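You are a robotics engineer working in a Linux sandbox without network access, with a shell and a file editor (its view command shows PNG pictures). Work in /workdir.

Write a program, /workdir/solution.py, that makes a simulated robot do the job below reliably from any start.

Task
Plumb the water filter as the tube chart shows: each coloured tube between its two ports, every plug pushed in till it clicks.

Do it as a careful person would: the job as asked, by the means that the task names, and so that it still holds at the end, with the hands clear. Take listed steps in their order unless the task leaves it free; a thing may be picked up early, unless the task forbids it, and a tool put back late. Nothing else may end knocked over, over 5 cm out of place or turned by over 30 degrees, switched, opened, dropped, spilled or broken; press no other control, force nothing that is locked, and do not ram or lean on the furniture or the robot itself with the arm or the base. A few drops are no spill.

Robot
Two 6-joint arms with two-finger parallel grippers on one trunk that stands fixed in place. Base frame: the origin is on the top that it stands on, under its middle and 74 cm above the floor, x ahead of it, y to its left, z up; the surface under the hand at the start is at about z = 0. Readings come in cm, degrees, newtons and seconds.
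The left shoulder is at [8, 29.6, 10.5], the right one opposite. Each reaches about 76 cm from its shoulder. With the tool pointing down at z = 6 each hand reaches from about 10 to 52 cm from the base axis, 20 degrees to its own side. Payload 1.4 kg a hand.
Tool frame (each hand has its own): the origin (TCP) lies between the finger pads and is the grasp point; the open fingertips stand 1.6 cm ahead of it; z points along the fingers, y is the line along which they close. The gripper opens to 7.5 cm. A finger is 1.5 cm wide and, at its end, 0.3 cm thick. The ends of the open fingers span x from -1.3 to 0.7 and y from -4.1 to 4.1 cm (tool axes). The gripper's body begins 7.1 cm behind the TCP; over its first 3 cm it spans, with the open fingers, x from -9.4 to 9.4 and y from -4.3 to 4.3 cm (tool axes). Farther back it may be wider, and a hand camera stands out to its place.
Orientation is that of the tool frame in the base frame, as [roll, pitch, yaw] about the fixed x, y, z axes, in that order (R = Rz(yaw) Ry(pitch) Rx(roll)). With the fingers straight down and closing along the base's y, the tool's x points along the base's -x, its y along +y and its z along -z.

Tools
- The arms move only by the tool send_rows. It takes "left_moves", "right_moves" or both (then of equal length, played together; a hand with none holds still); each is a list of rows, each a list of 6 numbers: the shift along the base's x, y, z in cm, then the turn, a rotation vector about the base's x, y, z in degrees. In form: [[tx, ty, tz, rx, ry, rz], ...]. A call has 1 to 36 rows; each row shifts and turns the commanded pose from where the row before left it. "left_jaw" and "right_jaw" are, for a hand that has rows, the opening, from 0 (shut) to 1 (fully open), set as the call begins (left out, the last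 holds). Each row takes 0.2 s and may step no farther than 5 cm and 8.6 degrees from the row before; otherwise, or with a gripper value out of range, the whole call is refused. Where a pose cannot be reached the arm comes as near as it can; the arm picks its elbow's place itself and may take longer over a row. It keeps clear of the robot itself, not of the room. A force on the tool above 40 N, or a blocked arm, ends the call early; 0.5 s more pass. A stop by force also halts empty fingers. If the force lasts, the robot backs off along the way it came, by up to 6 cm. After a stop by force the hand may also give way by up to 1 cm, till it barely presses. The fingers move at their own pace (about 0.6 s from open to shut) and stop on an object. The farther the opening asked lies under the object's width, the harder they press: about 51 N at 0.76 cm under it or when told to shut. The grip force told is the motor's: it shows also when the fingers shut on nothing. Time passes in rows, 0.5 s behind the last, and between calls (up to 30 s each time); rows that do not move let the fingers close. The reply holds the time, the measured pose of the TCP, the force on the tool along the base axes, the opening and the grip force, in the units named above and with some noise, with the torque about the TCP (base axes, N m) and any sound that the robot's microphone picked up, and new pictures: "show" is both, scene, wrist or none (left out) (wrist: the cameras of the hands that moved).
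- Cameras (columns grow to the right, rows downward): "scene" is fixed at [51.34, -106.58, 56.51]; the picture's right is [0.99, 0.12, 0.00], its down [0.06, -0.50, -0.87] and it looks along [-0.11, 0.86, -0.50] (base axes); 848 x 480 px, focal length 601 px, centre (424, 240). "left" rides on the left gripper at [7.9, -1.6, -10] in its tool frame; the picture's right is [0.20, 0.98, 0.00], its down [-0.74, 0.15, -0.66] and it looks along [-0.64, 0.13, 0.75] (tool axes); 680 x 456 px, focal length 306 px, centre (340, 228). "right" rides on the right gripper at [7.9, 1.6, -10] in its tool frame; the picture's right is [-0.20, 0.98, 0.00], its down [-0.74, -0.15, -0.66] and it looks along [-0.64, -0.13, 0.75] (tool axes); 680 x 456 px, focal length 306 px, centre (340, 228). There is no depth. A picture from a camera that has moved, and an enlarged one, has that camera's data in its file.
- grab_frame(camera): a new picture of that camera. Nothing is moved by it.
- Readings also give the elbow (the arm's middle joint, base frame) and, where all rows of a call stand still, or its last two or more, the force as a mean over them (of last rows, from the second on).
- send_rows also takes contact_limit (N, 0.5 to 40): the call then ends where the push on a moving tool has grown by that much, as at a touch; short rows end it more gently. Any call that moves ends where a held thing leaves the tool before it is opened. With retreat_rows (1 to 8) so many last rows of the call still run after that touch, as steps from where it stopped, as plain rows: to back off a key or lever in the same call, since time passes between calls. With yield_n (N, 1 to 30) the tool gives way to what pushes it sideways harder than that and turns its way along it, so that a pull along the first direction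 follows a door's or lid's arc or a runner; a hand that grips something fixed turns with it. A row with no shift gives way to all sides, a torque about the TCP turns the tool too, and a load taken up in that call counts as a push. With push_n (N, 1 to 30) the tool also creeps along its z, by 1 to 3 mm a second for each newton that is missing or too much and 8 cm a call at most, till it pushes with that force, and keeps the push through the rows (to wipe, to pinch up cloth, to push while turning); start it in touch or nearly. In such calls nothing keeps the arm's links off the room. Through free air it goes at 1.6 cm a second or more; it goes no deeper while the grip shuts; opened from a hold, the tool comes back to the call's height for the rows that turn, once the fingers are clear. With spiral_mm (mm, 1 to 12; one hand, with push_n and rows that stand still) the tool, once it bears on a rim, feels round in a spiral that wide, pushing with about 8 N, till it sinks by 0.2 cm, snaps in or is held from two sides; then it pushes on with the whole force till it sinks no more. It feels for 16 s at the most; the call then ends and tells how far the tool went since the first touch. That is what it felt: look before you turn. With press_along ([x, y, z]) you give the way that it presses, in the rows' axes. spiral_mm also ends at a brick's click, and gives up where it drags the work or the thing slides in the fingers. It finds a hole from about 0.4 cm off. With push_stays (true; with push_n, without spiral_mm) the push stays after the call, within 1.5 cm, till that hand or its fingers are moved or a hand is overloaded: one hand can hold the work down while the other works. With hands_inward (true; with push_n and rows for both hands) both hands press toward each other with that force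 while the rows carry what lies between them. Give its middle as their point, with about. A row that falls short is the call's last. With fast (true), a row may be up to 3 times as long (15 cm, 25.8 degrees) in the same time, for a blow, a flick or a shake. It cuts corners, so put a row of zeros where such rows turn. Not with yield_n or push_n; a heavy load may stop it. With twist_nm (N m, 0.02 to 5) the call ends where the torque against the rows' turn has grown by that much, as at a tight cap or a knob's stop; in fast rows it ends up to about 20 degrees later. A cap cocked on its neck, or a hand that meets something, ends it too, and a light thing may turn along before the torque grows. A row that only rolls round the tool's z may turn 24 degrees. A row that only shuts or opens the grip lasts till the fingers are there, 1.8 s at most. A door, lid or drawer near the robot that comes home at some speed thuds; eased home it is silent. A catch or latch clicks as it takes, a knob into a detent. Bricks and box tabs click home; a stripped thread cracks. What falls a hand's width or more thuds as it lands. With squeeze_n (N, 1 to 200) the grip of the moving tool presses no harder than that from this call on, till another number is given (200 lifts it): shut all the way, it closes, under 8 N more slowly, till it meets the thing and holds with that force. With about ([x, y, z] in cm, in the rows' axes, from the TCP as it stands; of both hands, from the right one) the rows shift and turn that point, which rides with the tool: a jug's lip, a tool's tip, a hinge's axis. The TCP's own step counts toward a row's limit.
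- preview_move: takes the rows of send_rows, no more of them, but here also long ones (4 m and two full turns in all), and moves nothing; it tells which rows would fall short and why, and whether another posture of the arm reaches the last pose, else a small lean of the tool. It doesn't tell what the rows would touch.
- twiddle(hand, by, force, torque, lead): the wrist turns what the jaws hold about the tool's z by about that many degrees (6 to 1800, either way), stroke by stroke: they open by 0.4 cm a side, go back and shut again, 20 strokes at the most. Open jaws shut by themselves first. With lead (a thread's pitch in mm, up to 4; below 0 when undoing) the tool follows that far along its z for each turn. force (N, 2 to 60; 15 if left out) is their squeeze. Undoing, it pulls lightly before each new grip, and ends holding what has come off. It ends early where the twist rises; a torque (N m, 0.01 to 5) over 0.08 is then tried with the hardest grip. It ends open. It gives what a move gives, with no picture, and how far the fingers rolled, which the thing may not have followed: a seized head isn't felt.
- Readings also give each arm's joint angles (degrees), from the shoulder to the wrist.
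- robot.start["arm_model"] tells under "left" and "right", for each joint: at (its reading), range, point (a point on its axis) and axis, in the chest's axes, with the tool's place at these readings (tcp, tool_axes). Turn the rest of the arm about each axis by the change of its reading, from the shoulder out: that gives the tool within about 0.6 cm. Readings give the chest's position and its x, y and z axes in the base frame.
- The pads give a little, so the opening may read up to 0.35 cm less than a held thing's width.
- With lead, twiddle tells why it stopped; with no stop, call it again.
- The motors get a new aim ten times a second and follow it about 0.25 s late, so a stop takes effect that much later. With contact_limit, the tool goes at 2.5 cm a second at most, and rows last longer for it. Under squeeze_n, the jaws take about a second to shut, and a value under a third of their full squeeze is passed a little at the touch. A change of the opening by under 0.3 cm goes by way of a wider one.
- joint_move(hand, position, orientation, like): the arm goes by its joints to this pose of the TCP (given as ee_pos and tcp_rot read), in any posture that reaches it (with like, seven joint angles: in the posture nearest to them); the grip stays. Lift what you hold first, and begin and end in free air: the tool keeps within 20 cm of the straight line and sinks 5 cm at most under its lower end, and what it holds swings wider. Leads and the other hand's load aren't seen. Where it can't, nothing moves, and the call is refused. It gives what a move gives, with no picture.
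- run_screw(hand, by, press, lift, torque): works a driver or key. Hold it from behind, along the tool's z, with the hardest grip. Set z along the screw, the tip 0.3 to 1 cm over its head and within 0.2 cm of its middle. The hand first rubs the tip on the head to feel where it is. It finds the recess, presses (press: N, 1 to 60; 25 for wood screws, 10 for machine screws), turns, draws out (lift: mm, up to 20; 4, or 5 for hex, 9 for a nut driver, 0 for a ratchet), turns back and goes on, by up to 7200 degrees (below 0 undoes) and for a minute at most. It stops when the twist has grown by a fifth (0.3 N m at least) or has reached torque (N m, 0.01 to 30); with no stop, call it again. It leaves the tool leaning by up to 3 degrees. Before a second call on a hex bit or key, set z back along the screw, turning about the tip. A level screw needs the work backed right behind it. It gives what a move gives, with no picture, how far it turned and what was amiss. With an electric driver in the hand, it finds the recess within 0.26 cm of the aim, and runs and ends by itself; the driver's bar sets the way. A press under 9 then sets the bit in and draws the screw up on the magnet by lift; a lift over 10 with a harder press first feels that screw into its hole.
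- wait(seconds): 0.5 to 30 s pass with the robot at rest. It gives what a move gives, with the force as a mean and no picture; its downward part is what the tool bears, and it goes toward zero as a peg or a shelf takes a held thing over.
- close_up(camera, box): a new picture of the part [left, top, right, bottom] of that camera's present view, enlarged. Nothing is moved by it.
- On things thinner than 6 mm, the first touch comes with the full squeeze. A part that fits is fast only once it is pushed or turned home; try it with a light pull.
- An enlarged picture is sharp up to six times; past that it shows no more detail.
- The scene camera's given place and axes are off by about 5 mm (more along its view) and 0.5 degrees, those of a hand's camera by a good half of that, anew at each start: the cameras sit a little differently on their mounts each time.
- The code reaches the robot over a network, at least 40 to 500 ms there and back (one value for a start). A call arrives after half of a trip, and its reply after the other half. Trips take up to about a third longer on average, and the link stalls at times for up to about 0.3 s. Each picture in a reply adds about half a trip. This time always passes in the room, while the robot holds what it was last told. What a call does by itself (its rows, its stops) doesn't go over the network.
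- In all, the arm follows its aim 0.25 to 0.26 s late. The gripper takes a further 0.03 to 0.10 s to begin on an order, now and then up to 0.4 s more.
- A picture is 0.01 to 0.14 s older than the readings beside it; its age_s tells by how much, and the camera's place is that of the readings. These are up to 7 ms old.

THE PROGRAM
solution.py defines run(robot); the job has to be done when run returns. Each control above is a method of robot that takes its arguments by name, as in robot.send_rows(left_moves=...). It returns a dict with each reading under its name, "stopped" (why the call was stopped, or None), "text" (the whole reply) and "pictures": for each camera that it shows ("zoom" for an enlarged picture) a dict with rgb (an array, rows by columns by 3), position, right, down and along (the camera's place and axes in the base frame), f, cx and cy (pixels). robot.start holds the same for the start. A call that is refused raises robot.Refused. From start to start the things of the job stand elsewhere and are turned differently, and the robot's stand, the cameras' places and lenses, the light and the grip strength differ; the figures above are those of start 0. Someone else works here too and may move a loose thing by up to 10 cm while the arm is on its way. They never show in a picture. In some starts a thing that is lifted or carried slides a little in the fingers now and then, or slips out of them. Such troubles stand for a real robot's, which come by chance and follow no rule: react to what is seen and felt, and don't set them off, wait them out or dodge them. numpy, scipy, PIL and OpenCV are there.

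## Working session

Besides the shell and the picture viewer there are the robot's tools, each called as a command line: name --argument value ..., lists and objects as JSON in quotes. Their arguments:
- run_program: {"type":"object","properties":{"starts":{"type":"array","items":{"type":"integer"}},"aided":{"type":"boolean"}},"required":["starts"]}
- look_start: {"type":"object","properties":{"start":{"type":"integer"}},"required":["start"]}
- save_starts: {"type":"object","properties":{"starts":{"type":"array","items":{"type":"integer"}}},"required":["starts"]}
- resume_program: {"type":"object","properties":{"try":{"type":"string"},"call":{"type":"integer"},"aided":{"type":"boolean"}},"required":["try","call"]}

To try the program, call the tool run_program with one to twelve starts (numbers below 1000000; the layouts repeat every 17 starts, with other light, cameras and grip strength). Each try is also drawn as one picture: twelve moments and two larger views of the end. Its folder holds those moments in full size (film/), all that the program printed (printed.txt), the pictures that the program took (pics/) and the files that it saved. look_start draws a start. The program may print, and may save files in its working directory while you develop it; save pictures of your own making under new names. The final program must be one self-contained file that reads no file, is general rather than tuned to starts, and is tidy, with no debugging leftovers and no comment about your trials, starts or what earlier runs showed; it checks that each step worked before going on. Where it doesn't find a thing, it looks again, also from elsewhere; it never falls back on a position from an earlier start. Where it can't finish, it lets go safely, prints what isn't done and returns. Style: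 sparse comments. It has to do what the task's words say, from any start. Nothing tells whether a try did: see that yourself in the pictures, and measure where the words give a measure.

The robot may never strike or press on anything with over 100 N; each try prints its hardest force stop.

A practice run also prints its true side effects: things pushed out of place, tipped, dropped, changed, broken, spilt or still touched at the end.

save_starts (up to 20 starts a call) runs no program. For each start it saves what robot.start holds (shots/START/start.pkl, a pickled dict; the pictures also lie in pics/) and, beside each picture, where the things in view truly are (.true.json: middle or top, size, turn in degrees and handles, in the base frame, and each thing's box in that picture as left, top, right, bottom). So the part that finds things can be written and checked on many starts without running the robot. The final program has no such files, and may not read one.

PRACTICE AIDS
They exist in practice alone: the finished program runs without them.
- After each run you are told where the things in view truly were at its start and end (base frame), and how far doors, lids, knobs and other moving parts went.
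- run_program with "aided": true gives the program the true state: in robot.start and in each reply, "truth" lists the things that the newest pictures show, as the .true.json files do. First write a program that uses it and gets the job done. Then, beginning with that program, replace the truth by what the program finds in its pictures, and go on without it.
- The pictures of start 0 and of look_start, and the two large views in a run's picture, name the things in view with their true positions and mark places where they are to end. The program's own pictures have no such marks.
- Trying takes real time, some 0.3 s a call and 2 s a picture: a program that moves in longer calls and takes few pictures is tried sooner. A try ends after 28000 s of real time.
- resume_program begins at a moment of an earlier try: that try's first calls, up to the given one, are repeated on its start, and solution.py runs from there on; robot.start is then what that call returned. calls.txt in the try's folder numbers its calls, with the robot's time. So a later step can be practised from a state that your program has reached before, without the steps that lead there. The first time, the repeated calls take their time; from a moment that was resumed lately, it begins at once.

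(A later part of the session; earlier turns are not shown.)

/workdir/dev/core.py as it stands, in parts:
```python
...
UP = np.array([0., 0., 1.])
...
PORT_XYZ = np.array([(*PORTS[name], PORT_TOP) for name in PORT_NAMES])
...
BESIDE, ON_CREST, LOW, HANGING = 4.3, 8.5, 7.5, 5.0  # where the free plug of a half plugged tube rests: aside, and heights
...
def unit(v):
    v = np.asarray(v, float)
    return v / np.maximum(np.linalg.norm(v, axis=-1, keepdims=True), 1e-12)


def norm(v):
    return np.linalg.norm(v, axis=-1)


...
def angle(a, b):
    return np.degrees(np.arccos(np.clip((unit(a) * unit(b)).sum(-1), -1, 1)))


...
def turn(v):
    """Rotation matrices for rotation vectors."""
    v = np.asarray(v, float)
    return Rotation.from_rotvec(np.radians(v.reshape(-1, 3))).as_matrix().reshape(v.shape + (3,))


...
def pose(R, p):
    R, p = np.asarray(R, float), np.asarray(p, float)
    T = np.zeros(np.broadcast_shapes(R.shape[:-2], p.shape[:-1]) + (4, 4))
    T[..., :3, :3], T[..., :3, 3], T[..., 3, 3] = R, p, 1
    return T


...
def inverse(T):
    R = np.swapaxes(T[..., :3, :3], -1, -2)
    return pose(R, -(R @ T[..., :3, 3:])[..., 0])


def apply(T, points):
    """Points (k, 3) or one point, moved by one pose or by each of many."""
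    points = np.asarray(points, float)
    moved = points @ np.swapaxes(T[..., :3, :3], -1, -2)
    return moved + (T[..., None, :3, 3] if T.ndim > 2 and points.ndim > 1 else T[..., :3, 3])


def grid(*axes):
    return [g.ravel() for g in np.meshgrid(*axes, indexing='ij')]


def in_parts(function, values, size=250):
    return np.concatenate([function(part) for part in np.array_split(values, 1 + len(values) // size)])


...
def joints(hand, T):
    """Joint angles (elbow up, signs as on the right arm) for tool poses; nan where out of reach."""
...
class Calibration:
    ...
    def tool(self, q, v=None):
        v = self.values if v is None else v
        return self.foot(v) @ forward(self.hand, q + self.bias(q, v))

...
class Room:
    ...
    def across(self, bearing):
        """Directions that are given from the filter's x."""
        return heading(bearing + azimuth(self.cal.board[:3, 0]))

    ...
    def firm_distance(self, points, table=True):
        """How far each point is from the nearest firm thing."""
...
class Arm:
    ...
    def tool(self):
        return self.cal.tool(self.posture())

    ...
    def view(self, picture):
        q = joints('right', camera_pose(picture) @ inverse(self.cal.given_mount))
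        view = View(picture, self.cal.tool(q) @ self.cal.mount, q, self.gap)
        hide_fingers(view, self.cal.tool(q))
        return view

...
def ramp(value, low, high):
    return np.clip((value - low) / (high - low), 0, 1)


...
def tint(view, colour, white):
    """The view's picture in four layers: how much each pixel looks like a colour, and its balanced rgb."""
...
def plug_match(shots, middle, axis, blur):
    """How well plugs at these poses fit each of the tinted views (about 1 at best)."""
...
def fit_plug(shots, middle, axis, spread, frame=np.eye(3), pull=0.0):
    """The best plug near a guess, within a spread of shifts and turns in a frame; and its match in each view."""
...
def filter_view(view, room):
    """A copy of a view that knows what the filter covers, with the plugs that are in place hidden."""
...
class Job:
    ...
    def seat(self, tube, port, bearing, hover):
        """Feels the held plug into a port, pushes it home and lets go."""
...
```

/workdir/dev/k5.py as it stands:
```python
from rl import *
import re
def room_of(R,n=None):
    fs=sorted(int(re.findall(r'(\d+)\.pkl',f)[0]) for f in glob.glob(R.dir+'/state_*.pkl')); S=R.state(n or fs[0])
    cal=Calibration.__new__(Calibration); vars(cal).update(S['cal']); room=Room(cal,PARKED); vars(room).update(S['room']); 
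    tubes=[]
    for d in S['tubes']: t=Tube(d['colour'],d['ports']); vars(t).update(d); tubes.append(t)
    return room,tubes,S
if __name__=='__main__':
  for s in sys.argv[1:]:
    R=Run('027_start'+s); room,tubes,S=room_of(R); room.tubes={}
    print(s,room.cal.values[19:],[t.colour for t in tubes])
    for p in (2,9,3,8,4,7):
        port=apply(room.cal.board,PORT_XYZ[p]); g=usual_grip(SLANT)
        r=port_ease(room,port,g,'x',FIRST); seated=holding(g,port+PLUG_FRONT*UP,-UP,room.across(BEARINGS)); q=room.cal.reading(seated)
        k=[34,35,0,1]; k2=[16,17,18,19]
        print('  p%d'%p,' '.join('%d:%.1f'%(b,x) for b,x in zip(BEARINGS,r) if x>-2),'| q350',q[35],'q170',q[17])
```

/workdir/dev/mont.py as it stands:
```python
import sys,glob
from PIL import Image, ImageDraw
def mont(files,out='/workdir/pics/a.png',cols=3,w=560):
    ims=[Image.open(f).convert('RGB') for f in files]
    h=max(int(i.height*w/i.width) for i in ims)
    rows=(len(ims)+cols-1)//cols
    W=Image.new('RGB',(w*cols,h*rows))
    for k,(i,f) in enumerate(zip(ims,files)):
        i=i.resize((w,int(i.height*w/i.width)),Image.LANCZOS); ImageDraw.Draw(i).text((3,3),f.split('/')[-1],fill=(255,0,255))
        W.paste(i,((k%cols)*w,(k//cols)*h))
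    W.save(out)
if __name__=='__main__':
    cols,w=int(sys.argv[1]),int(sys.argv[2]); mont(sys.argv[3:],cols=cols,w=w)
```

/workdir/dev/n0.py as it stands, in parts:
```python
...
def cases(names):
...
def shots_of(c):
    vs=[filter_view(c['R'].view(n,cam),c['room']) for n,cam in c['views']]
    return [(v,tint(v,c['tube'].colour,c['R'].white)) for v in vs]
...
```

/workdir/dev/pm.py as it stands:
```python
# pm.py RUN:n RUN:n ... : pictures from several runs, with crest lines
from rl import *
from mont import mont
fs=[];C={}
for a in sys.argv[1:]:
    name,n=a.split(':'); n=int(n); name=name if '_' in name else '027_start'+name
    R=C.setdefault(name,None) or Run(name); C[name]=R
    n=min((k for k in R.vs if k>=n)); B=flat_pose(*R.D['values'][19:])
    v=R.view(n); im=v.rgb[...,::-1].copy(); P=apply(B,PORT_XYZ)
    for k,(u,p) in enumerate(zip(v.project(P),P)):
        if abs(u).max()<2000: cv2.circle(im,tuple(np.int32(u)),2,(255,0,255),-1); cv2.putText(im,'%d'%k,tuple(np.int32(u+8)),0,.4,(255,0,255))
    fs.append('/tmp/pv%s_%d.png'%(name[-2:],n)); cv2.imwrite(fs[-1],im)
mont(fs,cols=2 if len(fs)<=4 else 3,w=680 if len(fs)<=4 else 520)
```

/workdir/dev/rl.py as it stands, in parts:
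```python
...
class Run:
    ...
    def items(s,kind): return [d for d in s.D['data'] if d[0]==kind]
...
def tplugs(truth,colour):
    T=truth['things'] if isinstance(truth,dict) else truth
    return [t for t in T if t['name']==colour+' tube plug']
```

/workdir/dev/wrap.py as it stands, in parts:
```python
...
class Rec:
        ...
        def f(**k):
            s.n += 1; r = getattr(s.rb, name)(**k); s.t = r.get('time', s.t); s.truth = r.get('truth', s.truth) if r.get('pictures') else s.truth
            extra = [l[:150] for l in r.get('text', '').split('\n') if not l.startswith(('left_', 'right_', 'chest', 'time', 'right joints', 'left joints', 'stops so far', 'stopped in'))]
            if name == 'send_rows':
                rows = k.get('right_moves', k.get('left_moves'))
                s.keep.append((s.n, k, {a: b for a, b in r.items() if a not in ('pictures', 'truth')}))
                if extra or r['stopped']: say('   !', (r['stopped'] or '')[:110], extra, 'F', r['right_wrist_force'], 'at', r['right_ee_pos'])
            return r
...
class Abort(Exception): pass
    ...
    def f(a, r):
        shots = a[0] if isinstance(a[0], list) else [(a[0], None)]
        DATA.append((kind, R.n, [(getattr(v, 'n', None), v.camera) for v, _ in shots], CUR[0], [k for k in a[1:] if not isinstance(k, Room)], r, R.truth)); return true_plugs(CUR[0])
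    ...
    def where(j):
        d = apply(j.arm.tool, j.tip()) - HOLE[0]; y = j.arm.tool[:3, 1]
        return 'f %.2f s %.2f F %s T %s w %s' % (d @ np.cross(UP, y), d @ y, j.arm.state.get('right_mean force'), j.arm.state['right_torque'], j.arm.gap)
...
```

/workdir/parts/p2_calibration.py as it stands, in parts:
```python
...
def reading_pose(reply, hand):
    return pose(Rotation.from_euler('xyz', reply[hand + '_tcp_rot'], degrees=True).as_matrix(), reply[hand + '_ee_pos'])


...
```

```bash
cd /workdir/dev; export OMP_NUM_THREADS=1 OPENBLAS_NUM_THREADS=1; cat > n1.py <<'E'
from n0 import *
import time
def leaning2(seat, away, middle):
    lean = np.where(middle[..., 2:] < LOW, 0.19, 0.11)
    return unit(-UP + ((middle - seat - BESIDE * away) / 7.5 - lean * unit((middle - seat) * [1, 1, 0])) * [1, 1, 0])
def hanging_plug(shots, room, seat, away, drop, rests, dbg=None):
    x, y, z = grid(*[np.arange(-8.4, 8.5, 0.3)] * 2, np.arange(-drop - 0.3, 2.4, 0.3))
    middles = seat + np.stack([x, y, z], 1)[abs(np.hypot(x, y) - 5.5) < 3]
    def odds(middles, axes):
        spine = middles[:, None] + np.array([-1, 0.8, 2.3])[:, None] * axes[:, None]
        free = (room.firm_distance(spine) - [0.75, 0.75, 0.35]).min(1)
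        raised = middles[:, 2] - seat[2] + drop
        aside = norm((middles - seat - BESIDE * away)[:, :2])
        loose = np.minimum(free, np.maximum(raised, 0.3*aside))
        return (0.5 * np.minimum(free + 0.3, 0) - 0.15 * np.clip(loose - 0.4, 0, 1) + 0.3*np.minimum(raised+0.5,0)
                - 0.12 * ramp(norm(middles[:, None] - rests).min(1), 0.6, 2.5) - 0.1 * ramp(aside, 2.5, 8))
    prior = odds(middles, leaning2(seat, away, middles))
    middles, prior = middles[prior > -0.26], prior[prior > -0.26]
    axes = leaning2(seat, away, middles)
    rated = prior + in_parts(lambda m: np.sort(plug_match(shots, m, leaning2(seat, away, m), 0.35), 0)[-2:].mean(0), middles, 2000)
    found = []
    for _ in range(3):
        k = rated.argmax()
        rated[norm(middles - middles[k]) < 1.5] = -9
        middle, axis, match = fit_plug(shots, middles[k], axes[k], [0.2, 0.2, 0.2, 3, 3, 3], pull=0.006)
        found.append((middle, axis, np.sort(match)[-2:].mean() + odds(middle[None], axis[None])[0], match))
    found.sort(key=lambda p:-p[2])
    return found,len(middles)
if __name__=='__main__':
  cv2.setNumThreads(1); out=[]
  for c in cases(sys.argv[1:]):
    t=c['tube']; room=c['room']; seat=c['seat']; away=room.across(t.away); L=6+0.54*norm(np.diff(PORT_XYZ[t.ports],axis=0))[0]; t0=time.time()
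    shots=shots_of(c); F,n=hanging_plug(shots,room,seat,away,0.2*(L-4.7),t.rests); p=F[0]; B=inverse(room.cal.board); o=c['old'][0] if c['old'] else None
    s='%s %4d %-6s'%(c['name'],c['n'],t.colour)+' new %s t%2.0f sc %.2f %s next %.2f'%(apply(B,p[0]),angle(p[1],-UP),p[2],p[3],F[1][2])
    if c['true'] is not None: e=norm(p[0]-c['true'][0]); s+=' | err %.2f old %s t%d'%(e,'-' if o is None else '%.2f(%.2f)'%(norm(o[0]-c['true'][0]),o[2]),c['true'][1]); out.append((e,9 if o is None else norm(o[0]-c['true'][0]),angle(p[1],-UP)-c['true'][1],p[2]))
    else: e=9; s+=' | old %s'%('-' if o is None else '%s %.2f'%(apply(B,o[0]),o[2]))
    if e>0.45 or t.colour=='black' or p[2]<0.45: print(s,flush=True)
  out=np.array(out); print(len(out),np.median(out,0),(out[:,:2]<0.5).mean(0),n,time.time()-t0)
E
(python3 n1.py $(cd ../runs; ls -d 027*3[4568] 027*40) > /tmp/o1.txt 2>&1 &  python3 n1.py $(cd ../runs; ls -d 027*4[1238] 027*50) > /tmp/o2.txt 2>&1; wait); cat /tmp/o1.txt /tmp/o2.txt | sed -E 's/ +/ /g'
```

```text
027_34 161 black new [ -4.54 -10.37 8.44] t 7 sc 0.57 [0.66 0.49] next 0.35 | err 0.12 old 0.23(0.49) t5
027_34 180 black new [ -4.28 -10.74 8.57] t 4 sc 0.66 [0.54 0.77] next 0.29 | err 0.12 old 0.13(0.53) t3
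027_34 513 red new [4.19 8.39 5.81] t11 sc 0.44 [0.64 0.47] next 0.25 | err 0.28 old 0.55(0.38) t11
027_34 535 red new [4.13 8.56 5.95] t 9 sc 0.25 [0.44 0.3 ] next 0.12 | err 2.92 old 3.17(0.45) t73
027_34 547 red new [10.97 11.15 5.05] t36 sc 0.12 [0.18 0.45] next 0.09 | err 17.90 old 12.82(0.34) t99
027_34 572 red new [ 3.92 11.44 8.68] t 8 sc 0.14 [0.12 0.16] next 0.10 | err 5.67 old 0.17(0.35) t17
027_34 590 red new [ 3.83 11.52 8.76] t 9 sc 0.17 [0.14 0.2 ] next 0.12 | err 5.88 old 8.29(0.34) t19
027_34 632 yellow new [-2.28 1.03 5.02] t 4 sc 0.47 [0.65 0.51] next 0.35 | err 0.67 old 0.24(0.76) t17
027_34 657 yellow new [-7.28 1.18 4.79] t20 sc 0.44 [0.49 0.67] next 0.27 | err 4.89 old 4.82(0.44) t16
027_34 676 yellow new [-7.24 1.06 4.67] t20 sc 0.75 [0.77 0.76] next 0.38 | err 4.81 old 4.82(0.76) t16
027_34 685 yellow new [-7.4 0.9 4.54] t26 sc 0.58 [0.7 0.58] next 0.29 | err 4.92 old 4.69(0.51) t17
027_34 704 yellow new [-7.3 1.07 4.61] t21 sc 0.70 [0.72 0.74] next 0.35 | err 4.88 old 4.85(0.70) t17
027_35 436 black new [ 5.56 -14.23 5.24] t 8 sc 0.61 [0.75 0.46] next 0.36 | err 0.46 old 0.36(0.49) t11
027_35 456 black new [ 5.38 -11.84 8.67] t15 sc 0.53 [0.5 0.62] next 0.32 | old [ 5.27 -12.09 8.72] 0.47
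027_35 478 black new [ 5.22 -10.91 7.93] t21 sc 0.52 [0.51 0.59] next 0.41 | old [ 5.27 -11.36 8.54] 0.53
027_35 491 black new [ 7.31 -9.03 5.72] t34 sc 0.35 [0.59 0.47] next 0.30 | err 0.40 old 0.51(0.45) t20
027_35 503 black new [ 7.04 -8.96 6.25] t29 sc 0.28 [0.39 0.32] next 0.22 | old [ 6.83 -9.13 6.32] 0.51
027_35 508 black new [ 7.22 -9.12 5.88] t31 sc 0.32 [0.41 0.35] next 0.26 | err 0.35 old 3.63(0.39) t20
027_35 710 black new [ 6.76 -12.28 8.34] t17 sc 0.21 [0.12 0.56] next 0.21 | old [ 6.29 -10.63 7.19] 0.43
027_35 719 black new [ 6.88 -10.66 6.14] t19 sc 0.24 [0.32 0.47] next 0.18 | old [ 6.51 -10.52 7.05] 0.41
027_35 732 black new [ 6.32 -9.59 7.1 ] t30 sc 0.29 [0.41 0.33] next 0.24 | err 1.69 old 1.10(0.48) t20
027_35 740 black new [ 7.28 -9.56 6.16] t24 sc 0.39 [0.37 0.55] next 0.33 | err 0.36 old 0.98(0.40) t20
027_36 329 black new [ 5.38 -14.41 4.68] t11 sc 0.55 [0.65 0.46] next 0.40 | old [ 5.37 -14.41 4.7 ] 0.46
027_38 288 green new [-4.42 -3.62 8.02] t19 sc 0.60 [0.64 0.61] next 0.22 | err 0.57 old 0.46(0.57) t14
027_38 389 black new [ -4.51 -10.41 8.42] t10 sc 0.61 [0.52 0.71] next 0.32 | old [ -4.55 -10.41 8.39] 0.50
027_40 69 black new [-3.97 -8.36 5.7 ] t17 sc 0.31 [0.43 0.44] next 0.28 | old [-3.66 -7.95 5.09] 0.46
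027_40 84 black new [-3.92 -2.83 7.77] t40 sc 0.24 [0.27 0.48] next 0.22 | old [-7.71 1.04 8.37] 0.42
027_40 95 black new [-6.31 -5.65 6.37] t30 sc 0.40 [0.5 0.4] next 0.35 | old [-6.36 -6.49 6.24] 0.46
027_40 110 black new [-7.07 -5.56 4.56] t31 sc 0.29 [0.45 0.44] next 0.23 | old [-6.09 -4.58 7.7 ] 0.38
027_40 121 black new [-5.35 -5.71 6.82] t27 sc 0.27 [0.4 0.55] next 0.26 | old [-1.66 -5.8 6.44] 0.45
027_40 133 black new [-5.57 -9.14 7.43] t24 sc 0.24 [0.38 0.35] next 0.19 | old [-7.52 -6.55 4.92] 0.37
027_40 309 green new [ 4.59 -10.95 8.26] t 7 sc 0.66 [0.71 0.61] next 0.27 | err 0.46 old 0.43(0.63) t8
027_40 647 red new [-1.41 19.49 5.86] t13 sc 0.72 [0.83 0.69] next 0.35 | err 0.46 old 0.46(0.69) t10
52 [0.3 0.27 0.91 0.66] [0.79 0.75] 8012 2.0451974868774414
027_41 72 black new [-4.19 -7.87 5.1 ] t17 sc 0.36 [0.5 0.45] next 0.32 | old [ -8.05 -10.4 9.62] 0.38
027_41 87 black new [-4.26 -7.88 5.71] t22 sc 0.33 [0.64 0.26] next 0.28 | old [-5.71 -3.2 9.42] 0.50
027_41 96 black new [-4.15 -8.23 5.03] t17 sc 0.34 [0.56 0.37] next 0.21 | old [-3.7 2.76 5.45] 0.37
027_41 112 black new [-3.88 -8.2 5.1 ] t14 sc 0.37 [0.39 0.59] next 0.23 | old [-3.59 -7.96 5.91] 0.48
027_41 117 black new [-3.93 -8.18 5.22] t20 sc 0.51 [0.59 0.46] next 0.39 | old [-3.92 -8.19 5.22] 0.45
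027_42 53 red new [ 4.22 11.36 8.25] t 5 sc 0.51 [0.6 0.42] next 0.32 | err 0.58 old 0.28(0.59) t9
027_42 334 black new [ 5.29 -14.41 5.39] t14 sc 0.53 [0.7 0.37] next 0.29 | err 0.32 old 4.79(0.38) t11
027_43 130 black new [-4.55 -8.15 5.2 ] t18 sc 0.25 [0.45 0.28] next 0.24 | old -
027_43 148 black new [ -6.3 -12.44 7.68] t18 sc 0.32 [0.41 0.47] next 0.26 | old [ -5.72 -12.09 9.02] 0.40
027_43 157 black new [-4.19 -7.86 5.14] t17 sc 0.36 [0.4 0.56] next 0.28 | old [-8.86 -2.32 9.51] 0.46
027_43 169 black new [-4.3 -8.13 5.05] t20 sc 0.41 [0.57 0.48] next 0.39 | old [-7.75 -1.24 2.87] 0.42
027_43 179 black new [-3.33 -4.57 7.94] t34 sc 0.33 [0.59 0.36] next 0.27 | old [-4.72 -5.53 6.27] 0.50
027_43 195 black new [-4.31 -8.14 5.01] t18 sc 0.31 [0.31 0.56] next 0.24 | old [-5.94 -4.52 9.52] 0.45
027_43 204 black new [-4.46 -7.81 5.45] t21 sc 0.40 [0.49 0.56] next 0.30 | old [-5.85 2.25 7.75] 0.43
027_43 511 black new [-4.48 -6.83 4.32] t20 sc 0.27 [0.69 0.23] next 0.18 | old [-5.45 -5.17 6.94] 0.57
027_43 520 black new [ -5.27 -10.74 8.08] t11 sc 0.32 [0.41 0.51] next 0.27 | old [-4.73 -0.23 7.14] 0.46
027_43 535 black new [-3.43 -7.56 5. ] t18 sc 0.34 [0.35 0.36] next 0.24 | old [-4.18 -0.15 6.35] 0.38
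027_43 545 black new [-1.51 -4.59 8.48] t35 sc 0.27 [0.37 0.37] next 0.26 | old [-5.39 2.06 9.28] 0.46
027_43 556 black new [-3.09 -7.89 4.69] t15 sc 0.40 [0.53 0.53] next 0.30 | old [-6.05 3.47 8.59] 0.40
027_43 565 black new [ -4.57 -11.03 8.2 ] t 7 sc 0.20 [0.45 0.19] next 0.19 | old [-3.74 4.21 7. ] 0.57
027_48 422 black new [ 5.38 -14.39 4.58] t 9 sc 0.54 [0.65 0.42] next 0.32 | old [ 5.58 -10.33 8.61] 0.46
027_48 431 black new [ 5.5 -14.41 4.67] t11 sc 0.45 [0.57 0.57] next 0.34 | old [ 5.5 -14.4 4.67] 0.57
027_50 279 yellow new [-4.4 6.44 5.99] t22 sc 0.43 [0.61 0.53] next 0.31 | err 0.22 old 0.22(0.54) t22
027_50 329 yellow new [-4.92 3.66 8.65] t13 sc 0.26 [0.14 0.4 ] next 0.24 | err 5.42 old 0.53(0.46) t20
027_50 633 black new [ -6.62 -12.38 6.61] t 9 sc 0.51 [0.63 0.61] next 0.38 | err 0.39 old 0.40(0.59) t10
027_50 752 orange new [3.33 7.55 4.89] t13 sc 0.46 [0.37 0.64] next 0.27 | err 0.61 old 0.35(0.65) t26
027_50 764 orange new [4.17 2.19 6.34] t32 sc 0.38 [0.41 0.63] next 0.25 | err 0.18 old 0.32(0.69) t39
027_50 790 orange new [4.3 2.75 6.81] t26 sc 0.38 [0.05 0.73] next 0.29 | err 0.17 old 2.69(0.51) t38
48 [0.23 0.26 0.66 0.69] [0.94 0.92] 11832 2.1514623165130615
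```

```bash
cd /workdir/dev; export OMP_NUM_THREADS=1 OPENBLAS_NUM_THREADS=1; cat > n2.py <<'E'
from n1 import *
cv2.setNumThreads(1); E=[]
def test(R,room,n,col,side,mid,truth,L,rests=None):
    v=R.view(n); M=apply(v.tool,mid); away=unit(side*v.tool[:3,1]*[1,1,0]); drop=0.2*(L-4.7); nat=M+BESIDE*away-drop*UP
    v=filter_view(v,room)
    F,_=hanging_plug([(v,tint(v,col,R.white))],room,M,away,drop,nat[None] if rests is None else rests); p=F[0]; w=p[0]-M; f=np.cross(away,UP); tp=tplugs(truth,col); s=''
    if len(tp)==2:
        c=np.array(sorted((k['centre'] for k in tp),key=lambda c:norm((np.array(c)-M)[:2]))); u=c[1]-c[0]; s='true %.2f %.2f %.2f'%(u@f,u@away,-u[2]); E.append(((w-u)@f,(w-u)@away,(w-u)[2]))
    if not s or norm(np.array(E[-1][:2]))>0.4 or p[2]<0.45 or rests is not None: print(R.dir[-2:],n,'%-6s'%col,int(side),'%.2f %.2f %.2f sc %.2f (%.2f)'%(w@f,w@away,-w[2],p[2],F[1][2]),s,flush=True)
if sys.argv[1]=='x':
    R=Run('028_start36'); room,tubes,S=room_of(Run('027_start36'),227); d=R.items('held_plug')[0]; room.cal.values=R.D['values']
    for n in (258,260,262,264,266,269,271,273,280,282,284,291,295):
        test(R,room,n,'green',d[4][1][2],d[5][0][0],R.view(n).truth,16.1,apply(room.cal.board,[[4.8,-9.9,8.5]]))
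else:
  for name in sys.argv[1:]:
    R=Run(name); log=open(R.dir+'/log.txt').read(); room,tubes,S=room_of(R)
    firsts=[int(m) for m in re.findall(r'(\d+) +\d+ +> seat \(\w+ \d+ [\d.]+ \(3.50',log)]
    for d in R.items('held_plug'):
        if not any(0<d[1]-f<=2 for f in firsts): continue
        t=[t for t in tubes if t.colour==d[3]][0]
        test(R,room,d[1]-1,d[3],d[4][1][2],d[5][0][0],d[6],6+0.54*norm(np.diff(PORT_XYZ[t.ports],axis=0))[0])
  print(len(E),np.mean(E,0),np.std(E,0))
E
(python3 n2.py $(cd ../runs; ls -d 027*3[4568] 027*40) > /tmp/o1.txt 2>&1 &  python3 n2.py $(cd ../runs; ls -d 027*4[1238] 027*50) > /tmp/o2.txt 2>&1; wait);  cat /tmp/o1.txt /tmp/o2.txt | sed -E 's/ +/ /g'; python3 n2.py x
```

```text
34 125 black -1 -0.14 3.98 2.28 sc 0.41 (0.36) true -0.27 3.97 2.20
35 142 orange 1 -0.25 4.30 2.75 sc 0.68 (0.50) true 0.33 -4.20 -2.20
35 213 yellow 1 0.01 4.29 2.55 sc 0.63 (0.49) true 0.11 -4.13 -2.20
35 281 green -1 -0.11 4.44 2.62 sc 0.58 (0.42) true 0.27 4.17 2.30
35 402 black -1 0.06 4.37 2.50 sc 0.69 (0.42) 
36 40 red -1 0.06 4.38 2.26 sc 0.36 (0.23) true 0.13 4.21 2.00
36 311 black -1 -0.01 4.37 2.45 sc 0.58 (0.38) 
38 41 red -1 0.07 4.39 2.22 sc 0.42 (0.30) true 0.07 4.20 1.80
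38 362 black 1 -0.72 3.76 2.11 sc 0.51 (0.26) 
40 55 black -1 0.53 4.10 2.71 sc 0.52 (0.37) 
27 [-0.05 0.69 -0.5 ] [0.16 2.2 1.26]
41 58 black -1 0.58 4.22 2.66 sc 0.62 (0.44) 
42 39 red -1 0.62 4.28 2.00 sc 0.42 (0.15) true 0.56 4.21 1.90
42 163 yellow 1 -1.37 7.64 2.57 sc 0.36 (0.36) true -0.10 2.10 1.80
42 319 black -1 -0.26 4.45 2.21 sc 0.66 (0.40) 
43 116 black -1 0.25 4.59 2.33 sc 0.54 (0.37) 
48 54 red -1 -0.64 3.91 1.60 sc 0.29 (0.10) true -0.26 4.09 1.90
48 407 black -1 -0.11 4.56 2.73 sc 0.69 (0.68) 
27 [-0.05 0.26 -0.14] [0.28 1.04 0.29]
36 258 green  -1 0.54 4.52 2.64 sc 0.66 (0.59) true 0.58 4.37 2.40
36 260 green  -1 0.44 4.50 1.15 sc 0.69 (0.43) true 0.44 4.37 1.10
36 262 green  -1 -1.37 3.56 0.92 sc 0.34 (0.31) true -1.36 3.38 0.60
36 264 green  -1 -1.39 3.50 0.88 sc 0.35 (0.30) true -1.29 3.30 0.60
36 266 green  -1 0.04 4.29 2.33 sc 0.46 (0.23) true 0.16 4.24 2.30
36 269 green  -1 0.69 4.63 2.54 sc 0.66 (0.55) true 0.80 4.43 2.20
36 271 green  -1 0.56 4.55 1.44 sc 0.67 (0.47) true 0.66 4.29 0.90
36 273 green  -1 -1.80 3.65 0.48 sc 0.31 (0.30) true -1.65 3.25 0.50
36 280 green  -1 0.70 4.60 2.56 sc 0.67 (0.58) true 0.81 4.43 2.20
36 282 green  -1 1.05 5.05 2.05 sc 0.58 (0.49) true 1.09 4.99 2.00
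36 284 green  -1 -0.02 4.10 1.87 sc 0.41 (0.33) true 0.14 4.38 2.30
36 291 green  -1 0.36 4.48 2.39 sc 0.51 (0.39) true 0.44 4.37 2.40
36 295 green  -1 0.55 4.59 2.71 sc 0.49 (0.41) true 0.65 4.43 2.30
```

```bash
cd /workdir/dev; export OMP_NUM_THREADS=1 OPENBLAS_NUM_THREADS=1; cat k3.py k4.py k2.py; python3 k4.py | tail -30; sed -n 75,197p ../parts/p1_geometry.py | grep -n "^def " 
```

```text
# where the holes turned out to be
import re,sys,glob,numpy as np,pickle
rows=[]
for name in sys.argv[1:]:
    L=open(glob.glob('/workdir/runs/%s*/log.txt'%name)[0]).read().split('\n'); c=None; out=[]
    V=lambda s:np.array(s.replace(',',' ').split(),float)
    for l in L:
        m=re.search(r'(\d+) +\d+ +> seat \((\w+) (\d+) ([\d.]+) \(([\d.]+)',l)
        if m: c=dict(run=name,n=int(m[1]),col=m[2],port=int(m[3]),b=float(m[4]),first=m[5]=='3.50',d=[])
        if c is None: continue
        m=re.search(r'sight_hole .*off \[(.*?)\]',l)
        if m: c['off']=V(m[1]); c['d']=[]
        m=re.search(r'held_plug += \(\(\[(.*?)\] \[(.*?)\]\) ([\d.]+)\) from \[(.*?)\] th ([-\d.]+) -> ([-\d.]+)',l)
        if m: c.update(mid=V(m[1]),ax=V(m[2]),match=float(m[3]),mid0=V(m[4]),th0=float(m[5]),th=float(m[6]))
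        m=re.search(r'< depth += ([-\d.]+) f ([-\d.]+) s ([-\d.]+) F \[(.*?)\]',l)
        if m: c['d'].append(np.r_[float(m[1]),float(m[2]),float(m[3]),V(m[4])])
        if 'push_home  = True' in l:
            d=np.array(c['d']); k=np.flatnonzero(d[:,0]>0.8)[0]; c['in']=d[k]; c['pull']=d[-1]; c['rim']=d[0,0] if k else np.nan; rows.append(c); out.append('%s%d%s(%.2f,%.2f|%.2f,%.2f)'%(c['col'][:2],c['port'],"'" if not c['first'] else '',*d[k,1:3],*d[-1,1:3])); c=None
    print(name[-2:],' '.join(out).replace('0.','.'))
pickle.dump(rows,open('k3.pkl','wb'))
import pickle,numpy as np
np.set_printoptions(precision=2,suppress=True,linewidth=200)
R=pickle.load(open('/workdir/dev/k3.pkl','rb'))
runs=np.array([r['run'] for r in R]); D=(runs[:,None]==np.unique(runs)).astype(float)
g=lambda f:np.array([f(r) for r in R],float)
def fit(Y,**F):
    for nm,B in (('global',np.ones((len(R),1))),('per-run',D)):
        X=np.c_[np.array(list(F.values())).T.reshape(len(R),-1),B]; c=np.linalg.lstsq(X,Y,rcond=None)[0]
        print('  ',nm,dict(zip(F,np.round(c,3).tolist())),'sd %.3f'%(Y-X@c).std(), c[len(F):])
fw=lambda r:np.array([r['ax'][2],0,-r['ax'][0]])
for key in ('pull',):
    f=g(lambda r:r[key][1]); s=g(lambda r:r[key][2]); print(key)
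    fit(s); fit(s,y=g(lambda r:r['mid'][1]),ay=g(lambda r:r['ax'][1]),first=g(lambda r:r['first']),Fy=g(lambda r:r['pull'][4]))
    fit(f); fit(f,dth=g(lambda r:r['th']-r['th0']),df=g(lambda r:(r['mid']-r['mid0'])@fw(r)),dz=g(lambda r:(r['mid']-r['mid0'])@r['ax']),first=g(lambda r:r['first']),th=g(lambda r:r['th']+41),dep=g(lambda r:r['pull'][0]-1.4))
for k in np.unique(runs): print(k,'y ay s depth f df',*[g(h)[runs==k].mean().round(3) for h in (lambda r:r['mid'][1],lambda r:r['ax'][1],lambda r:r['pull'][2],lambda r:r['pull'][0],lambda r:r['pull'][1],lambda r:(r['mid']-r['mid0'])@fw(r))])
# poke statistics per seat call
import re,sys,glob
for name in sys.argv[1:]:
    L=open(glob.glob('/workdir/runs/%s*/log.txt'%name)[0]).read().split('\n'); cur=None
    def out(c):
        if c and (len(c['p'])>2 or '-a' in __import__('os').environ.get('A','')): print(name[-2:],c['h'],'|',' '.join(c['p']),c.get('e',''))
    N=[]
    for l in L:
        m=re.search(r'(\d+) +\d+ +> seat \((\w+) (\d+) ([\d.]+) \(([\d.]+)',l)
        if m: out(cur); cur=dict(h='%s %s p%s b%d %s'%(m[1],m[2],m[3],float(m[4]),'1st' if m[5]=='3.50' else '2nd'),p=[],done=False); N.append(cur)
        if cur is None: continue
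        m=re.search(r'< depth += ([-\d.]+) f ([-\d.]+) s ([-\d.]+)',l)
        if m and not cur['done']:
            cur['p'].append('%s(%s,%s)'%(m[1],m[2],m[3]))
            if float(m[1])>0.8: cur['done']=True
        if 'sight_hole (' in l and cur['p']: cur['p'].append('//'); cur['done']=False
    out(cur); print(name[-2:],'pokes',[len([k for k in c['p'] if k!='//']) for c in N])
pull
   global {} sd 0.158 [-0.02]
   per-run {} sd 0.086 [ 0.12 -0.06  0.22 -0.06 -0.15 -0.21 -0.07  0.03 -0.12  0.13]
   global {'y': 1.521, 'ay': 2.294, 'first': 0.016, 'Fy': 0.026} sd 0.100 [0.01]
   per-run {'y': 1.507, 'ay': 1.259, 'first': 0.025, 'Fy': 0.018} sd 0.074 [ 0.15 -0.07  0.06 -0.02 -0.05 -0.05  0.08 -0.06 -0.02  0.02]
   global {} sd 0.143 [-0.03]
   per-run {} sd 0.102 [-0.06 -0.2  -0.03 -0.12 -0.1  -0.08  0.06  0.19 -0.02  0.02]
   global {'dth': 0.014, 'df': 0.503, 'dz': 0.028, 'first': 0.05, 'th': 0.004, 'dep': -0.233} sd 0.115 [-0.02]
   per-run {'dth': 0.024, 'df': 0.167, 'dz': 0.036, 'first': 0.009, 'th': 0.004, 'dep': -0.103} sd 0.090 [-0.07 -0.18 -0.05 -0.09 -0.07 -0.07  0.05  0.17 -0.    0.04]
027_start34 y ay s depth f df -0.037 0.002 0.121 1.346 -0.058 -0.096
027_start35 y ay s depth f df -0.021 -0.003 -0.064 1.439 -0.202 -0.243
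027_start36 y ay s depth f df 0.094 0.004 0.22 1.312 -0.032 -0.056
027_start38 y ay s depth f df -0.038 0.004 -0.058 1.413 -0.116 -0.205
027_start40 y ay s depth f df -0.073 0.001 -0.151 1.479 -0.102 -0.09
027_start41 y ay s depth f df -0.106 -0.007 -0.214 1.398 -0.078 -0.068
027_start42 y ay s depth f df -0.108 0.001 -0.071 1.373 0.055 -0.036
027_start43 y ay s depth f df 0.062 -0.001 0.034 1.276 0.187 0.065
027_start48 y ay s depth f df -0.068 0.004 -0.123 1.385 -0.02 -0.163
027_start50 y ay s depth f df 0.07 0.007 0.129 1.335 0.024 -0.025
3:def turn(v):
9:def turn_vector(R):
13:def turn_onto(a, b):
17:def pose(R, p):
24:def nudge(v):
28:def flat_pose(x, y, yaw):
32:def shifted(T, d):
36:def inverse(T):
41:def apply(T, points):
48:def grid(*axes):
52:def in_parts(function, values, size=250):
56:def links(hand, q):
78:def forward(hand, q):
82:def joints(hand, T):
104:def sprung(q, point, wrench):
112:def joint_room(q):
116:def tool_axes(axis, closing, theta):
```

```bash
cd /workdir/runs; grep -B6 -A2 -E "! .*(left the|no longer|slipped|leaves)" 02[2-7]*/log.txt | grep -E "!|> |x " | cut -c1-230 | head -50; echo; grep -hoE "! [a-zA-Z ,']+" 02[2-7]*/log.txt | sort | uniq -c | sort -rn | head -20;  grep -hE "! +\[" 02[2-7]*/log.txt | sed -E 's/.*! +\[(.*)\] F.*/\1/; s/[-0-9.]+/N/g' | cut -c1-130| sort | uniq -c | sort -rn | head -20
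```

```text
026_start17/log.txt- 194  563  > let_go (orange)
026_start17/log.txt- 194  563   > hang_back (orange)
026_start17/log.txt- 196  567       ! stopped in row 1 (right hand): the force on the tool changed by as much as was asked; the commanded pose now l [] F [-0.2, 1.3, 0.2] at [28.61, -16.21, 7.21]
026_start17/log.txt- 196  567   x hang_back the hand was stopped
026_start17/log.txt- 198  571  > inspect ()
026_start17/log.txt: 199  573       ! stopped in row 2 (right hand): the held thing left the tool; the commanded pose is now the measured one [] F [-3.6, 1.7, -2.3] at [29.96, -21.41, 10.85]
026_start17/log.txt- 199  573   x travel the arm was stopped on its way
026_start26/log.txt-  31  104  > take (red ([ 28.68 -41.43   0.75] [-0.67  0.74  0.  ] 0.92) 90.00 0.00 0.00 (([ 32.02 -38.34   0.75] [-0.76  0.65  0.  ] 0.91)))
026_start26/log.txt-  36  113  > lift (red)
026_start26/log.txt:  37  115      ! stopped in row 9 (right hand): the held thing left the tool; the commanded pose is now the measured one [] F [0.5, -0.1, 0.8] at [29.63, -41.58, 12.81]
026_start26/log.txt-  37  115  x lift the hand was stopped
026_start26/log.txt-  37  115  > let_go (red)
027_start38/log.txt- 111  291  > take (orange ([ 40.73 -63.69   0.75] [1.   0.04 0.  ] 1.01) -41.00 0.00 0.00 (([ 39.3  -55.23   0.75] [0.95 0.32 0.  ] 1.00)))
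027_start38/log.txt- 116  301  > lift (orange)
027_start38/log.txt: 117  303      ! stopped in row 8 (right hand): the held thing left the tool; the commanded pose is now the measured one [] F [1.9, -1.5, -0.1] at [39.65, -64.67, 11.37]
027_start38/log.txt- 117  303  x lift the hand was stopped
027_start38/log.txt- 117  303  > let_go (orange)
027_start38/log.txt- 345  761  > take (black ([ 30.86 -60.2    0.75] [0.99 0.12 0.  ] 0.68) -41.00 0.00 0.00 (([ 29.35 -52.45   0.75] [0.95 0.31 0.  ] 0.67)))
027_start38/log.txt- 350  772  > lift (black)
027_start38/log.txt: 351  774      ! stopped in row 8 (right hand): the held thing left the tool; the commanded pose is now the measured one [] F [-1.1, 1.4, -0.5] at [29.42, -61.07, 11.96]
027_start38/log.txt- 351  774  x lift the hand was stopped
027_start38/log.txt- 351  774  > let_go (black)

    243 !  
     31 ! stopped in row 
    205 'heard: snap'
     26 "right hand out of reach, approached as far as the arm can: row N (row N: the arm would meet the robot's body; short by N cm and N
      6 'right hand out of reach, approached as far as the arm can: row N (row N: joint N at its end (N is at the shoulder); short by N cm
      4 "right hand out of reach, approached as far as the arm can: row N (row N: the arm can't take that pose from this posture; short by
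      2 'heard: pop'
```

```bash
cd /workdir/runs; grep -hE "held_plug" 02[2-7]*/log.txt /dev/null | wc -l; for f in 02[2-7]*/log.txt; do grep -E "held_plug" $f | sed -E 's/^ *([0-9]+) .*\) ([0-9.]+)\) from .* th ([-0-9.]+) -> ([-0-9.]+).*/\1 \2 \3 \4/' | awk -v f=${f%/*} '{d=$4-$3; if (d>6||d<-6) print f,$0}'; done
```

```text
249
023_start2 125 0.61 -44.9 -51.0
023_start2 242 0.58 -44.6 -51.2
023_start5 147 0.65 -44.8 -51.1
024_start2 203 1.46 -40.2 -33.6
026_start19 272 1.31 -25.7 -10.9
026_start22 133 0.66 -44.9 -54.8
026_start22 416 1.00 -25.8 -46.8
026_start22 435 1.28 -46.8 -31.8
026_start22 549 1.52 -40.4 -30.8
026_start23 387 0.96 -25.9 -40.0
026_start23 537 1.37 -45.0 -35.4
026_start26 64 0.62 -40.3 -27.7
026_start30 231 1.10 -26.6 -19.1
026_start30 315 1.27 -30.3 -36.6
027_start35 465 0.73 -45.0 -57.0
027_start48 55 1.14 -40.5 -21.3
```

```bash
cd /workdir/dev; export OMP_NUM_THREADS=1 OPENBLAS_NUM_THREADS=1; python3 pm.py 028_start36:269 028_start36:271 028_start36:273 028_start36:291
```

```text
(no output)
```

View /workdir/pics/a.png

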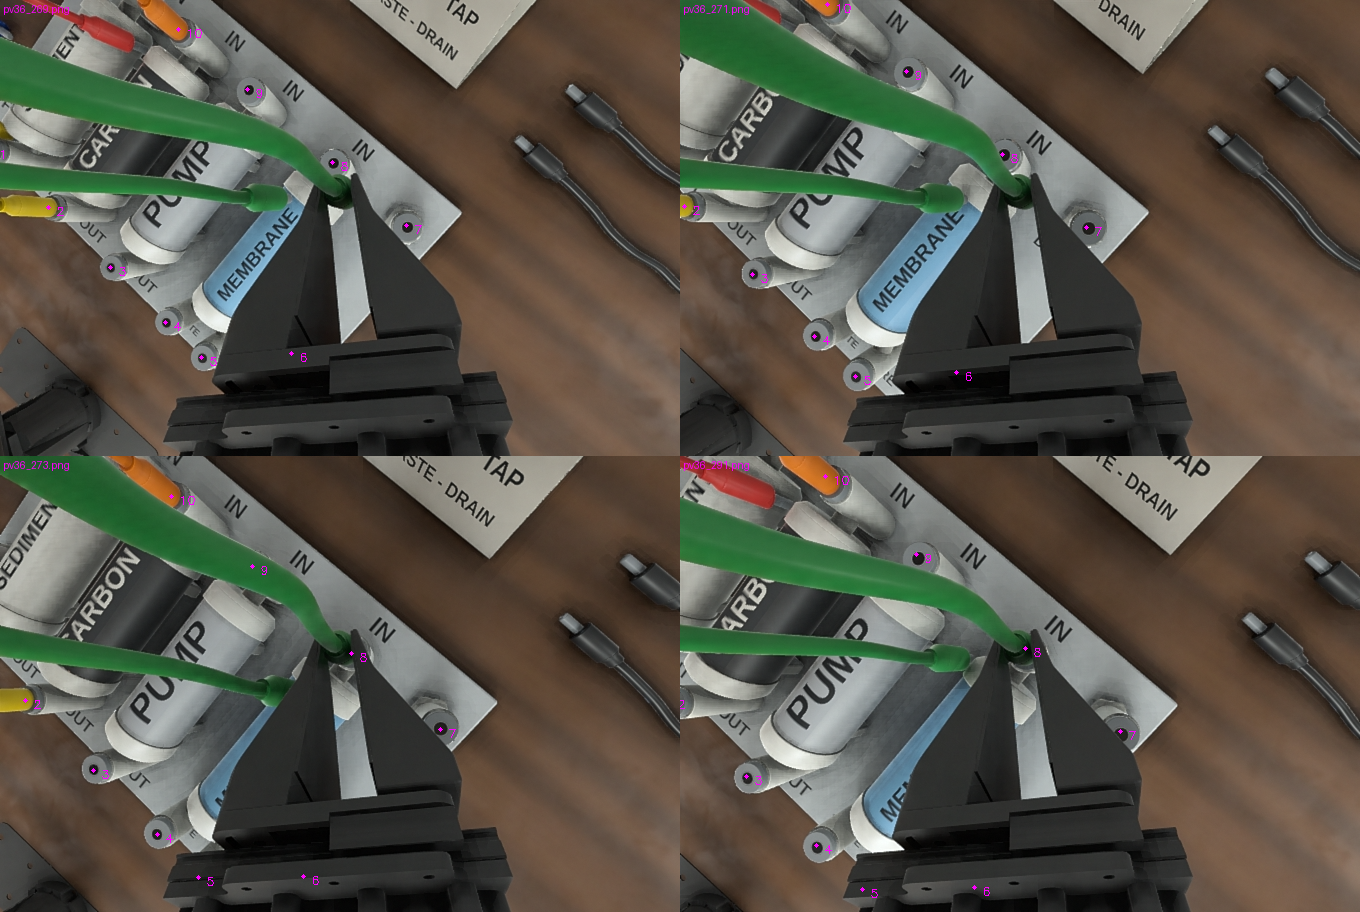

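```bash
cd /workdir/runs; grep -B9 "x sight_hole" 027*/log.txt | cut -c1-200 | sed -E 's/ +/ /g'
```

```text
027_start34/log.txt- 318 745 ! ["right hand out of reach, approached as far as the arm can: row 15 (row 15: the arm can't take that pose from this posture; short by 1.4 cm and 3.0 deg"] F [0.1,
027_start34/log.txt- 319 746 ! ["right hand out of reach, approached as far as the arm can: row 1 (row 1: the arm can't take that pose from this posture; short by 1.6 cm and 7.0 degre"] F [-0.2
027_start34/log.txt- 319 746 < travel ([ 52.92 6.98 109.89 68.06 131.18 -79.36]) = None err [-62.42 -48.44 -32.62 -42.3 -19.21 83.47] [3.1s]
027_start34/log.txt- 319 746 > seat (yellow 9 180.00 (3.50 3.90))
027_start34/log.txt- 320 746 < follow_filter = False [ 28.19 -24.67 43.84] 
027_start34/log.txt- 321 746 ! ["right hand out of reach, approached as far as the arm can: row 1 (row 1: the arm can't take that pose from this posture; short by 0.6 cm and 2.0 degre"] F [-0.
027_start34/log.txt- 322 746 < follow_filter = False [ 28.19 -24.67 43.84] 
027_start34/log.txt- 323 748 ! ["right hand out of reach, approached as far as the arm can: row 1 (row 1: the arm can't take that pose from this posture; short by 0.4 cm and 2.0 degre"] F [-0.
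027_start34/log.txt- 324 748 < follow_filter = False [ 28.19 -24.67 43.84] 
027_start34/log.txt: 324 748 x sight_hole its port is not where it was
--
027_start35/log.txt- 586 1554 > take_hanging (blue ([ 30.83 -40.84 6.44] [ 0.07 -0.22 -0.97] 0.86) -45.00 60.00)
027_start35/log.txt- 587 1565 < travel ([-64.36 2.59 122.11 68.85 52.25 58.62] 3.00) = None err [-0. 0.29 -0.83 -0.06 0.38 -0.94] 
027_start35/log.txt- 588 1565 confirm ([ 30.92 -40.72 6.42] [ 0.07 -0.22 -0.97] [0.65]) from ([ 30.83 -40.84 6.44] [ 0.07 -0.22 -0.97]) [28.6, -40.8, 5.9] y-147 t10 [30.7, -44.3, 6.9] y-147 t0
027_start35/log.txt- 589 1570 < settle = None err [-0.04 -0.05 -0.1 ] rot [ 0.58 0.31 -0.34] 
027_start35/log.txt- 590 1572 < grip (0.00) = 1.34 
027_start35/log.txt- 591 1575 > seat (blue 5 310.00 (1.50 3.00))
027_start35/log.txt- 592 1575 < follow_filter = True [ 39.38 -27.57 -8.95] 
027_start35/log.txt- 594 1577 < follow_filter = True [ 39.38 -27.57 -8.95] 
027_start35/log.txt- 596 1580 < follow_filter = False [ 39.38 -27.57 -8.95] 
027_start35/log.txt: 596 1580 x sight_hole its port is not where it was
--
027_start40/log.txt- 263 695 > take (green ([ 31.88 -46.38 0.75] [-0.31 -0.95 0. ] 0.94) -41.00 0.00 0.00 (([ 37.46 -48.01 0.75] [-0.26 -0.96 0. ] 0.94)))
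027_start40/log.txt- 264 703 < travel ([-11.46 11.49 111.62 69.66 137.17 98.1 ] 3.40) = None err [-0.26 -1.14 1. -0.6 -0.73 -1.07] 
027_start40/log.txt- 265 703 confirm ([ 31.91 -46.32 0.75] [-0.3 -0.95 0. ] [0.56]) from ([ 31.88 -46.38 0.75] [-0.31 -0.95 0. ]) [30.0, -46.4, 0.8] y152 t90 [35.6, -48.0, 0.8] y3 t90
027_start40/log.txt- 267 707 < settle = None err [ 0.03 -0.03 0.09] rot [-0.03 -0.02 0.33] 
027_start40/log.txt- 268 709 < grip (0.00) = 1.30 
027_start40/log.txt- 268 709 > lift (green)
027_start40/log.txt- 271 725 < travel ([ 37.1 44.6 56.25 75.1 128.37 -105.41]) = None err [-0.3 0.49 -2.36 1.81 0.02 0.46] [3.5s]
027_start40/log.txt- 271 725 > seat (green 8 180.00 (3.50 3.90))
027_start40/log.txt- 272 725 < follow_filter = True [ 43.36 -12.97 47.38] 
027_start40/log.txt: 272 725 x sight_hole its port is not where it was
--
027_start40/log.txt- 309 808 > take_hanging (green ([ 54.53 -17. 8.31] [ 0.05 0.1 -0.99] 0.63) -40.00 300.00)
027_start40/log.txt- 310 815 < travel ([ 36.1 44.97 60.59 75.03 125.34 -89.78] 3.00) = None err [-0.31 0.6 -1.53 0.77 -0.24 0.68] 
027_start40/log.txt- 311 815 confirm ([ 54.58 -16.81 8.32] [ 0.05 0.1 -0.99] [0.63]) from ([ 54.53 -17. 8.31] [ 0.05 0.1 -0.99]) [55.0, -13.8, 6.9] y139 t0 [52.4, -16.5, 8.3] y138 t8
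027_start40/log.txt- 315 823 < settle = None err [0. 0.04 0.23] rot [ 0.32 -0.49 0.07] 
027_start40/log.txt- 316 824 < grip (0.00) = 1.34 
027_start40/log.txt- 317 828 > seat (green 3 170.00 (1.50 3.00))
027_start40/log.txt- 318 828 < follow_filter = True [ 43.36 -12.97 47.38] 
027_start40/log.txt- 320 830 < follow_filter = True [ 43.36 -12.97 47.38] 
027_start40/log.txt- 322 832 < follow_filter = True [ 43.36 -12.97 47.38] 
027_start40/log.txt: 322 832 x sight_hole its port is not where it was
```

```bash
cd /workdir/dev; export OMP_NUM_THREADS=1 OPENBLAS_NUM_THREADS=1; python3 pm.py 35:592 35:594 35:596 40:318 40:320 40:322; sed -n '/^def locate_ports/,/^def find_board/p' ../parts/p2_calibration.py | head -70; python3 - <<'E'
from rl import *
R=Run('027_start34')
for n,k,r in R.D['rows']:
    if n in (316,317,318,319):
        print(n,r['right_joint angles'],r['right_ee_pos'],[l for l in r['text'].split('\n') if 'reach' in l])
        if n>=318:
            T=reading_pose(prev,'right')
            for j,row in enumerate(k['right_moves']):
                T=pose(turn(np.array(row[3:]))@T[:3,:3],T[:3,3]+row[:3])
                if j%3==0: print('  ',j,joints('right',T))
    prev=r
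E
```

```text
def locate_ports(view, ports, reach):
    """Indices and pixels of the ports that are seen within `reach` of where they should be."""
    step, grey = 0.025, view.pixels().mean(2)
    m = int(reach / step)
    n = m + 42
    x, y = np.mgrid[-n:n + 1, -n:n + 1] * step
    found, pixels = [], []
    for i in np.flatnonzero(view.sees(ports)):
        if angle(view.camera[:3, 3] - ports[i], UP) > 62:
            continue
        patch = view.sample(grey, view.project(ports[i] + np.stack([x, y, 0 * x], -1)))
        score, contrast = (a[n - m:n + m + 1, n - m:n + m + 1] for a in port_likeness(patch, step))
        if score.max() < 1.2:
            continue
        a, b = np.unravel_index((contrast * (score > 0.6 * score.max())).argmax(), score.shape)
        if 0 < a < 2 * m and 0 < b < 2 * m:
            offset = [peak_offset(contrast[a - 1:a + 2, b]) + a - m, peak_offset(contrast[a, b - 1:b + 2]) + b - m, 0]
            found.append(i)
            pixels.append(view.project(ports[i] + step * np.array(offset)))
    return np.array(found, int), np.array(pixels).reshape(-1, 2)


def peak_offset(three):
    a, b, c = three
    return np.clip(0.5 * (a - c) / np.minimum(a - 2 * b + c, -1e-9), -1, 1)


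def resect(view, points, pixels, shift, tilt):
    """The camera pose that shows points at pixels, near the view's own; and each point's error."""
    weight = 0.2 / np.repeat([shift, tilt], 3)

    def errors(v):
        return np.r_[(view.project(points, view.camera @ nudge(v)) - pixels).ravel() * 306 / view.f, v * weight]

    fit = least_squares(errors, np.zeros(6), loss='soft_l1', f_scale=0.5)
    return view.camera @ nudge(fit.x), norm(fit.fun[:-6].reshape(-1, 2))


def find_board(view, near=None):
316 [-47.3, -38.8, 0.0, 165.9, 1.5, 108.4, 2.6] [18.57, -51.09, 3.12] []
317 [-46.5, -44.0, 0.0, 140.6, 33.4, 109.0, 3.1] [18.51, -50.71, 14.39] []
318 [-6.5, -41.2, 0.0, 77.0, 25.3, 115.1, 2.8] [21.04, -38.61, 60.81] ["right hand out of reach, approached as far as the arm can: row 15 (row 15: the arm can't take that pose from this posture; short by 1.4 cm and 3.0 degrees)"]
   0 [-45.04 -44.03 139.1   33.02 109.57   2.89]
   3 [-33.83 -43.78 127.23  29.86 113.59   0.68]
   6 [-21.21 -43.5  113.87  26.31 118.1   -1.8 ]
   9 [ -8.59 -43.22 100.52  22.75 122.61  -4.28]
   12 [  4.03 -42.93  87.16  19.19 127.12  -6.77]
   15 [-164.76  -23.87   78.29  256.94   48.86  171.03]
   18 [-162.01  -25.36   77.62  255.83   48.38  168.15]
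   21 [ 22.02 -35.3   79.16  23.4  131.57 -19.64]
   24 [ 26.05 -29.78  83.16  29.23 131.52 -27.43]
   27 [ 30.08 -24.27  87.17  35.05 131.47 -35.22]
   30 [ 34.11 -18.75  91.18  40.88 131.42 -43.  ]
   33 [ 38.14 -13.24  95.19  46.7  131.37 -50.79]
319 [-7.7, -41.5, 0.0, 77.5, 25.2, 113.6, 3.2] [21.05, -38.53, 60.73] ["right hand out of reach, approached as far as the arm can: row 1 (row 1: the arm can't take that pose from this posture; short by 1.6 cm and 7.0 degrees)"]
   0 [-129.63  -38.47   97.34  278.64   27.38  123.31]
   3 [-145.24  -26.37   93.4   228.73   47.06  148.99]
   6 [-142.52  -19.01   88.38  209.17   55.38  144.89]
   9 [-140.53  -14.21   82.07  199.18   60.13  141.54]
```

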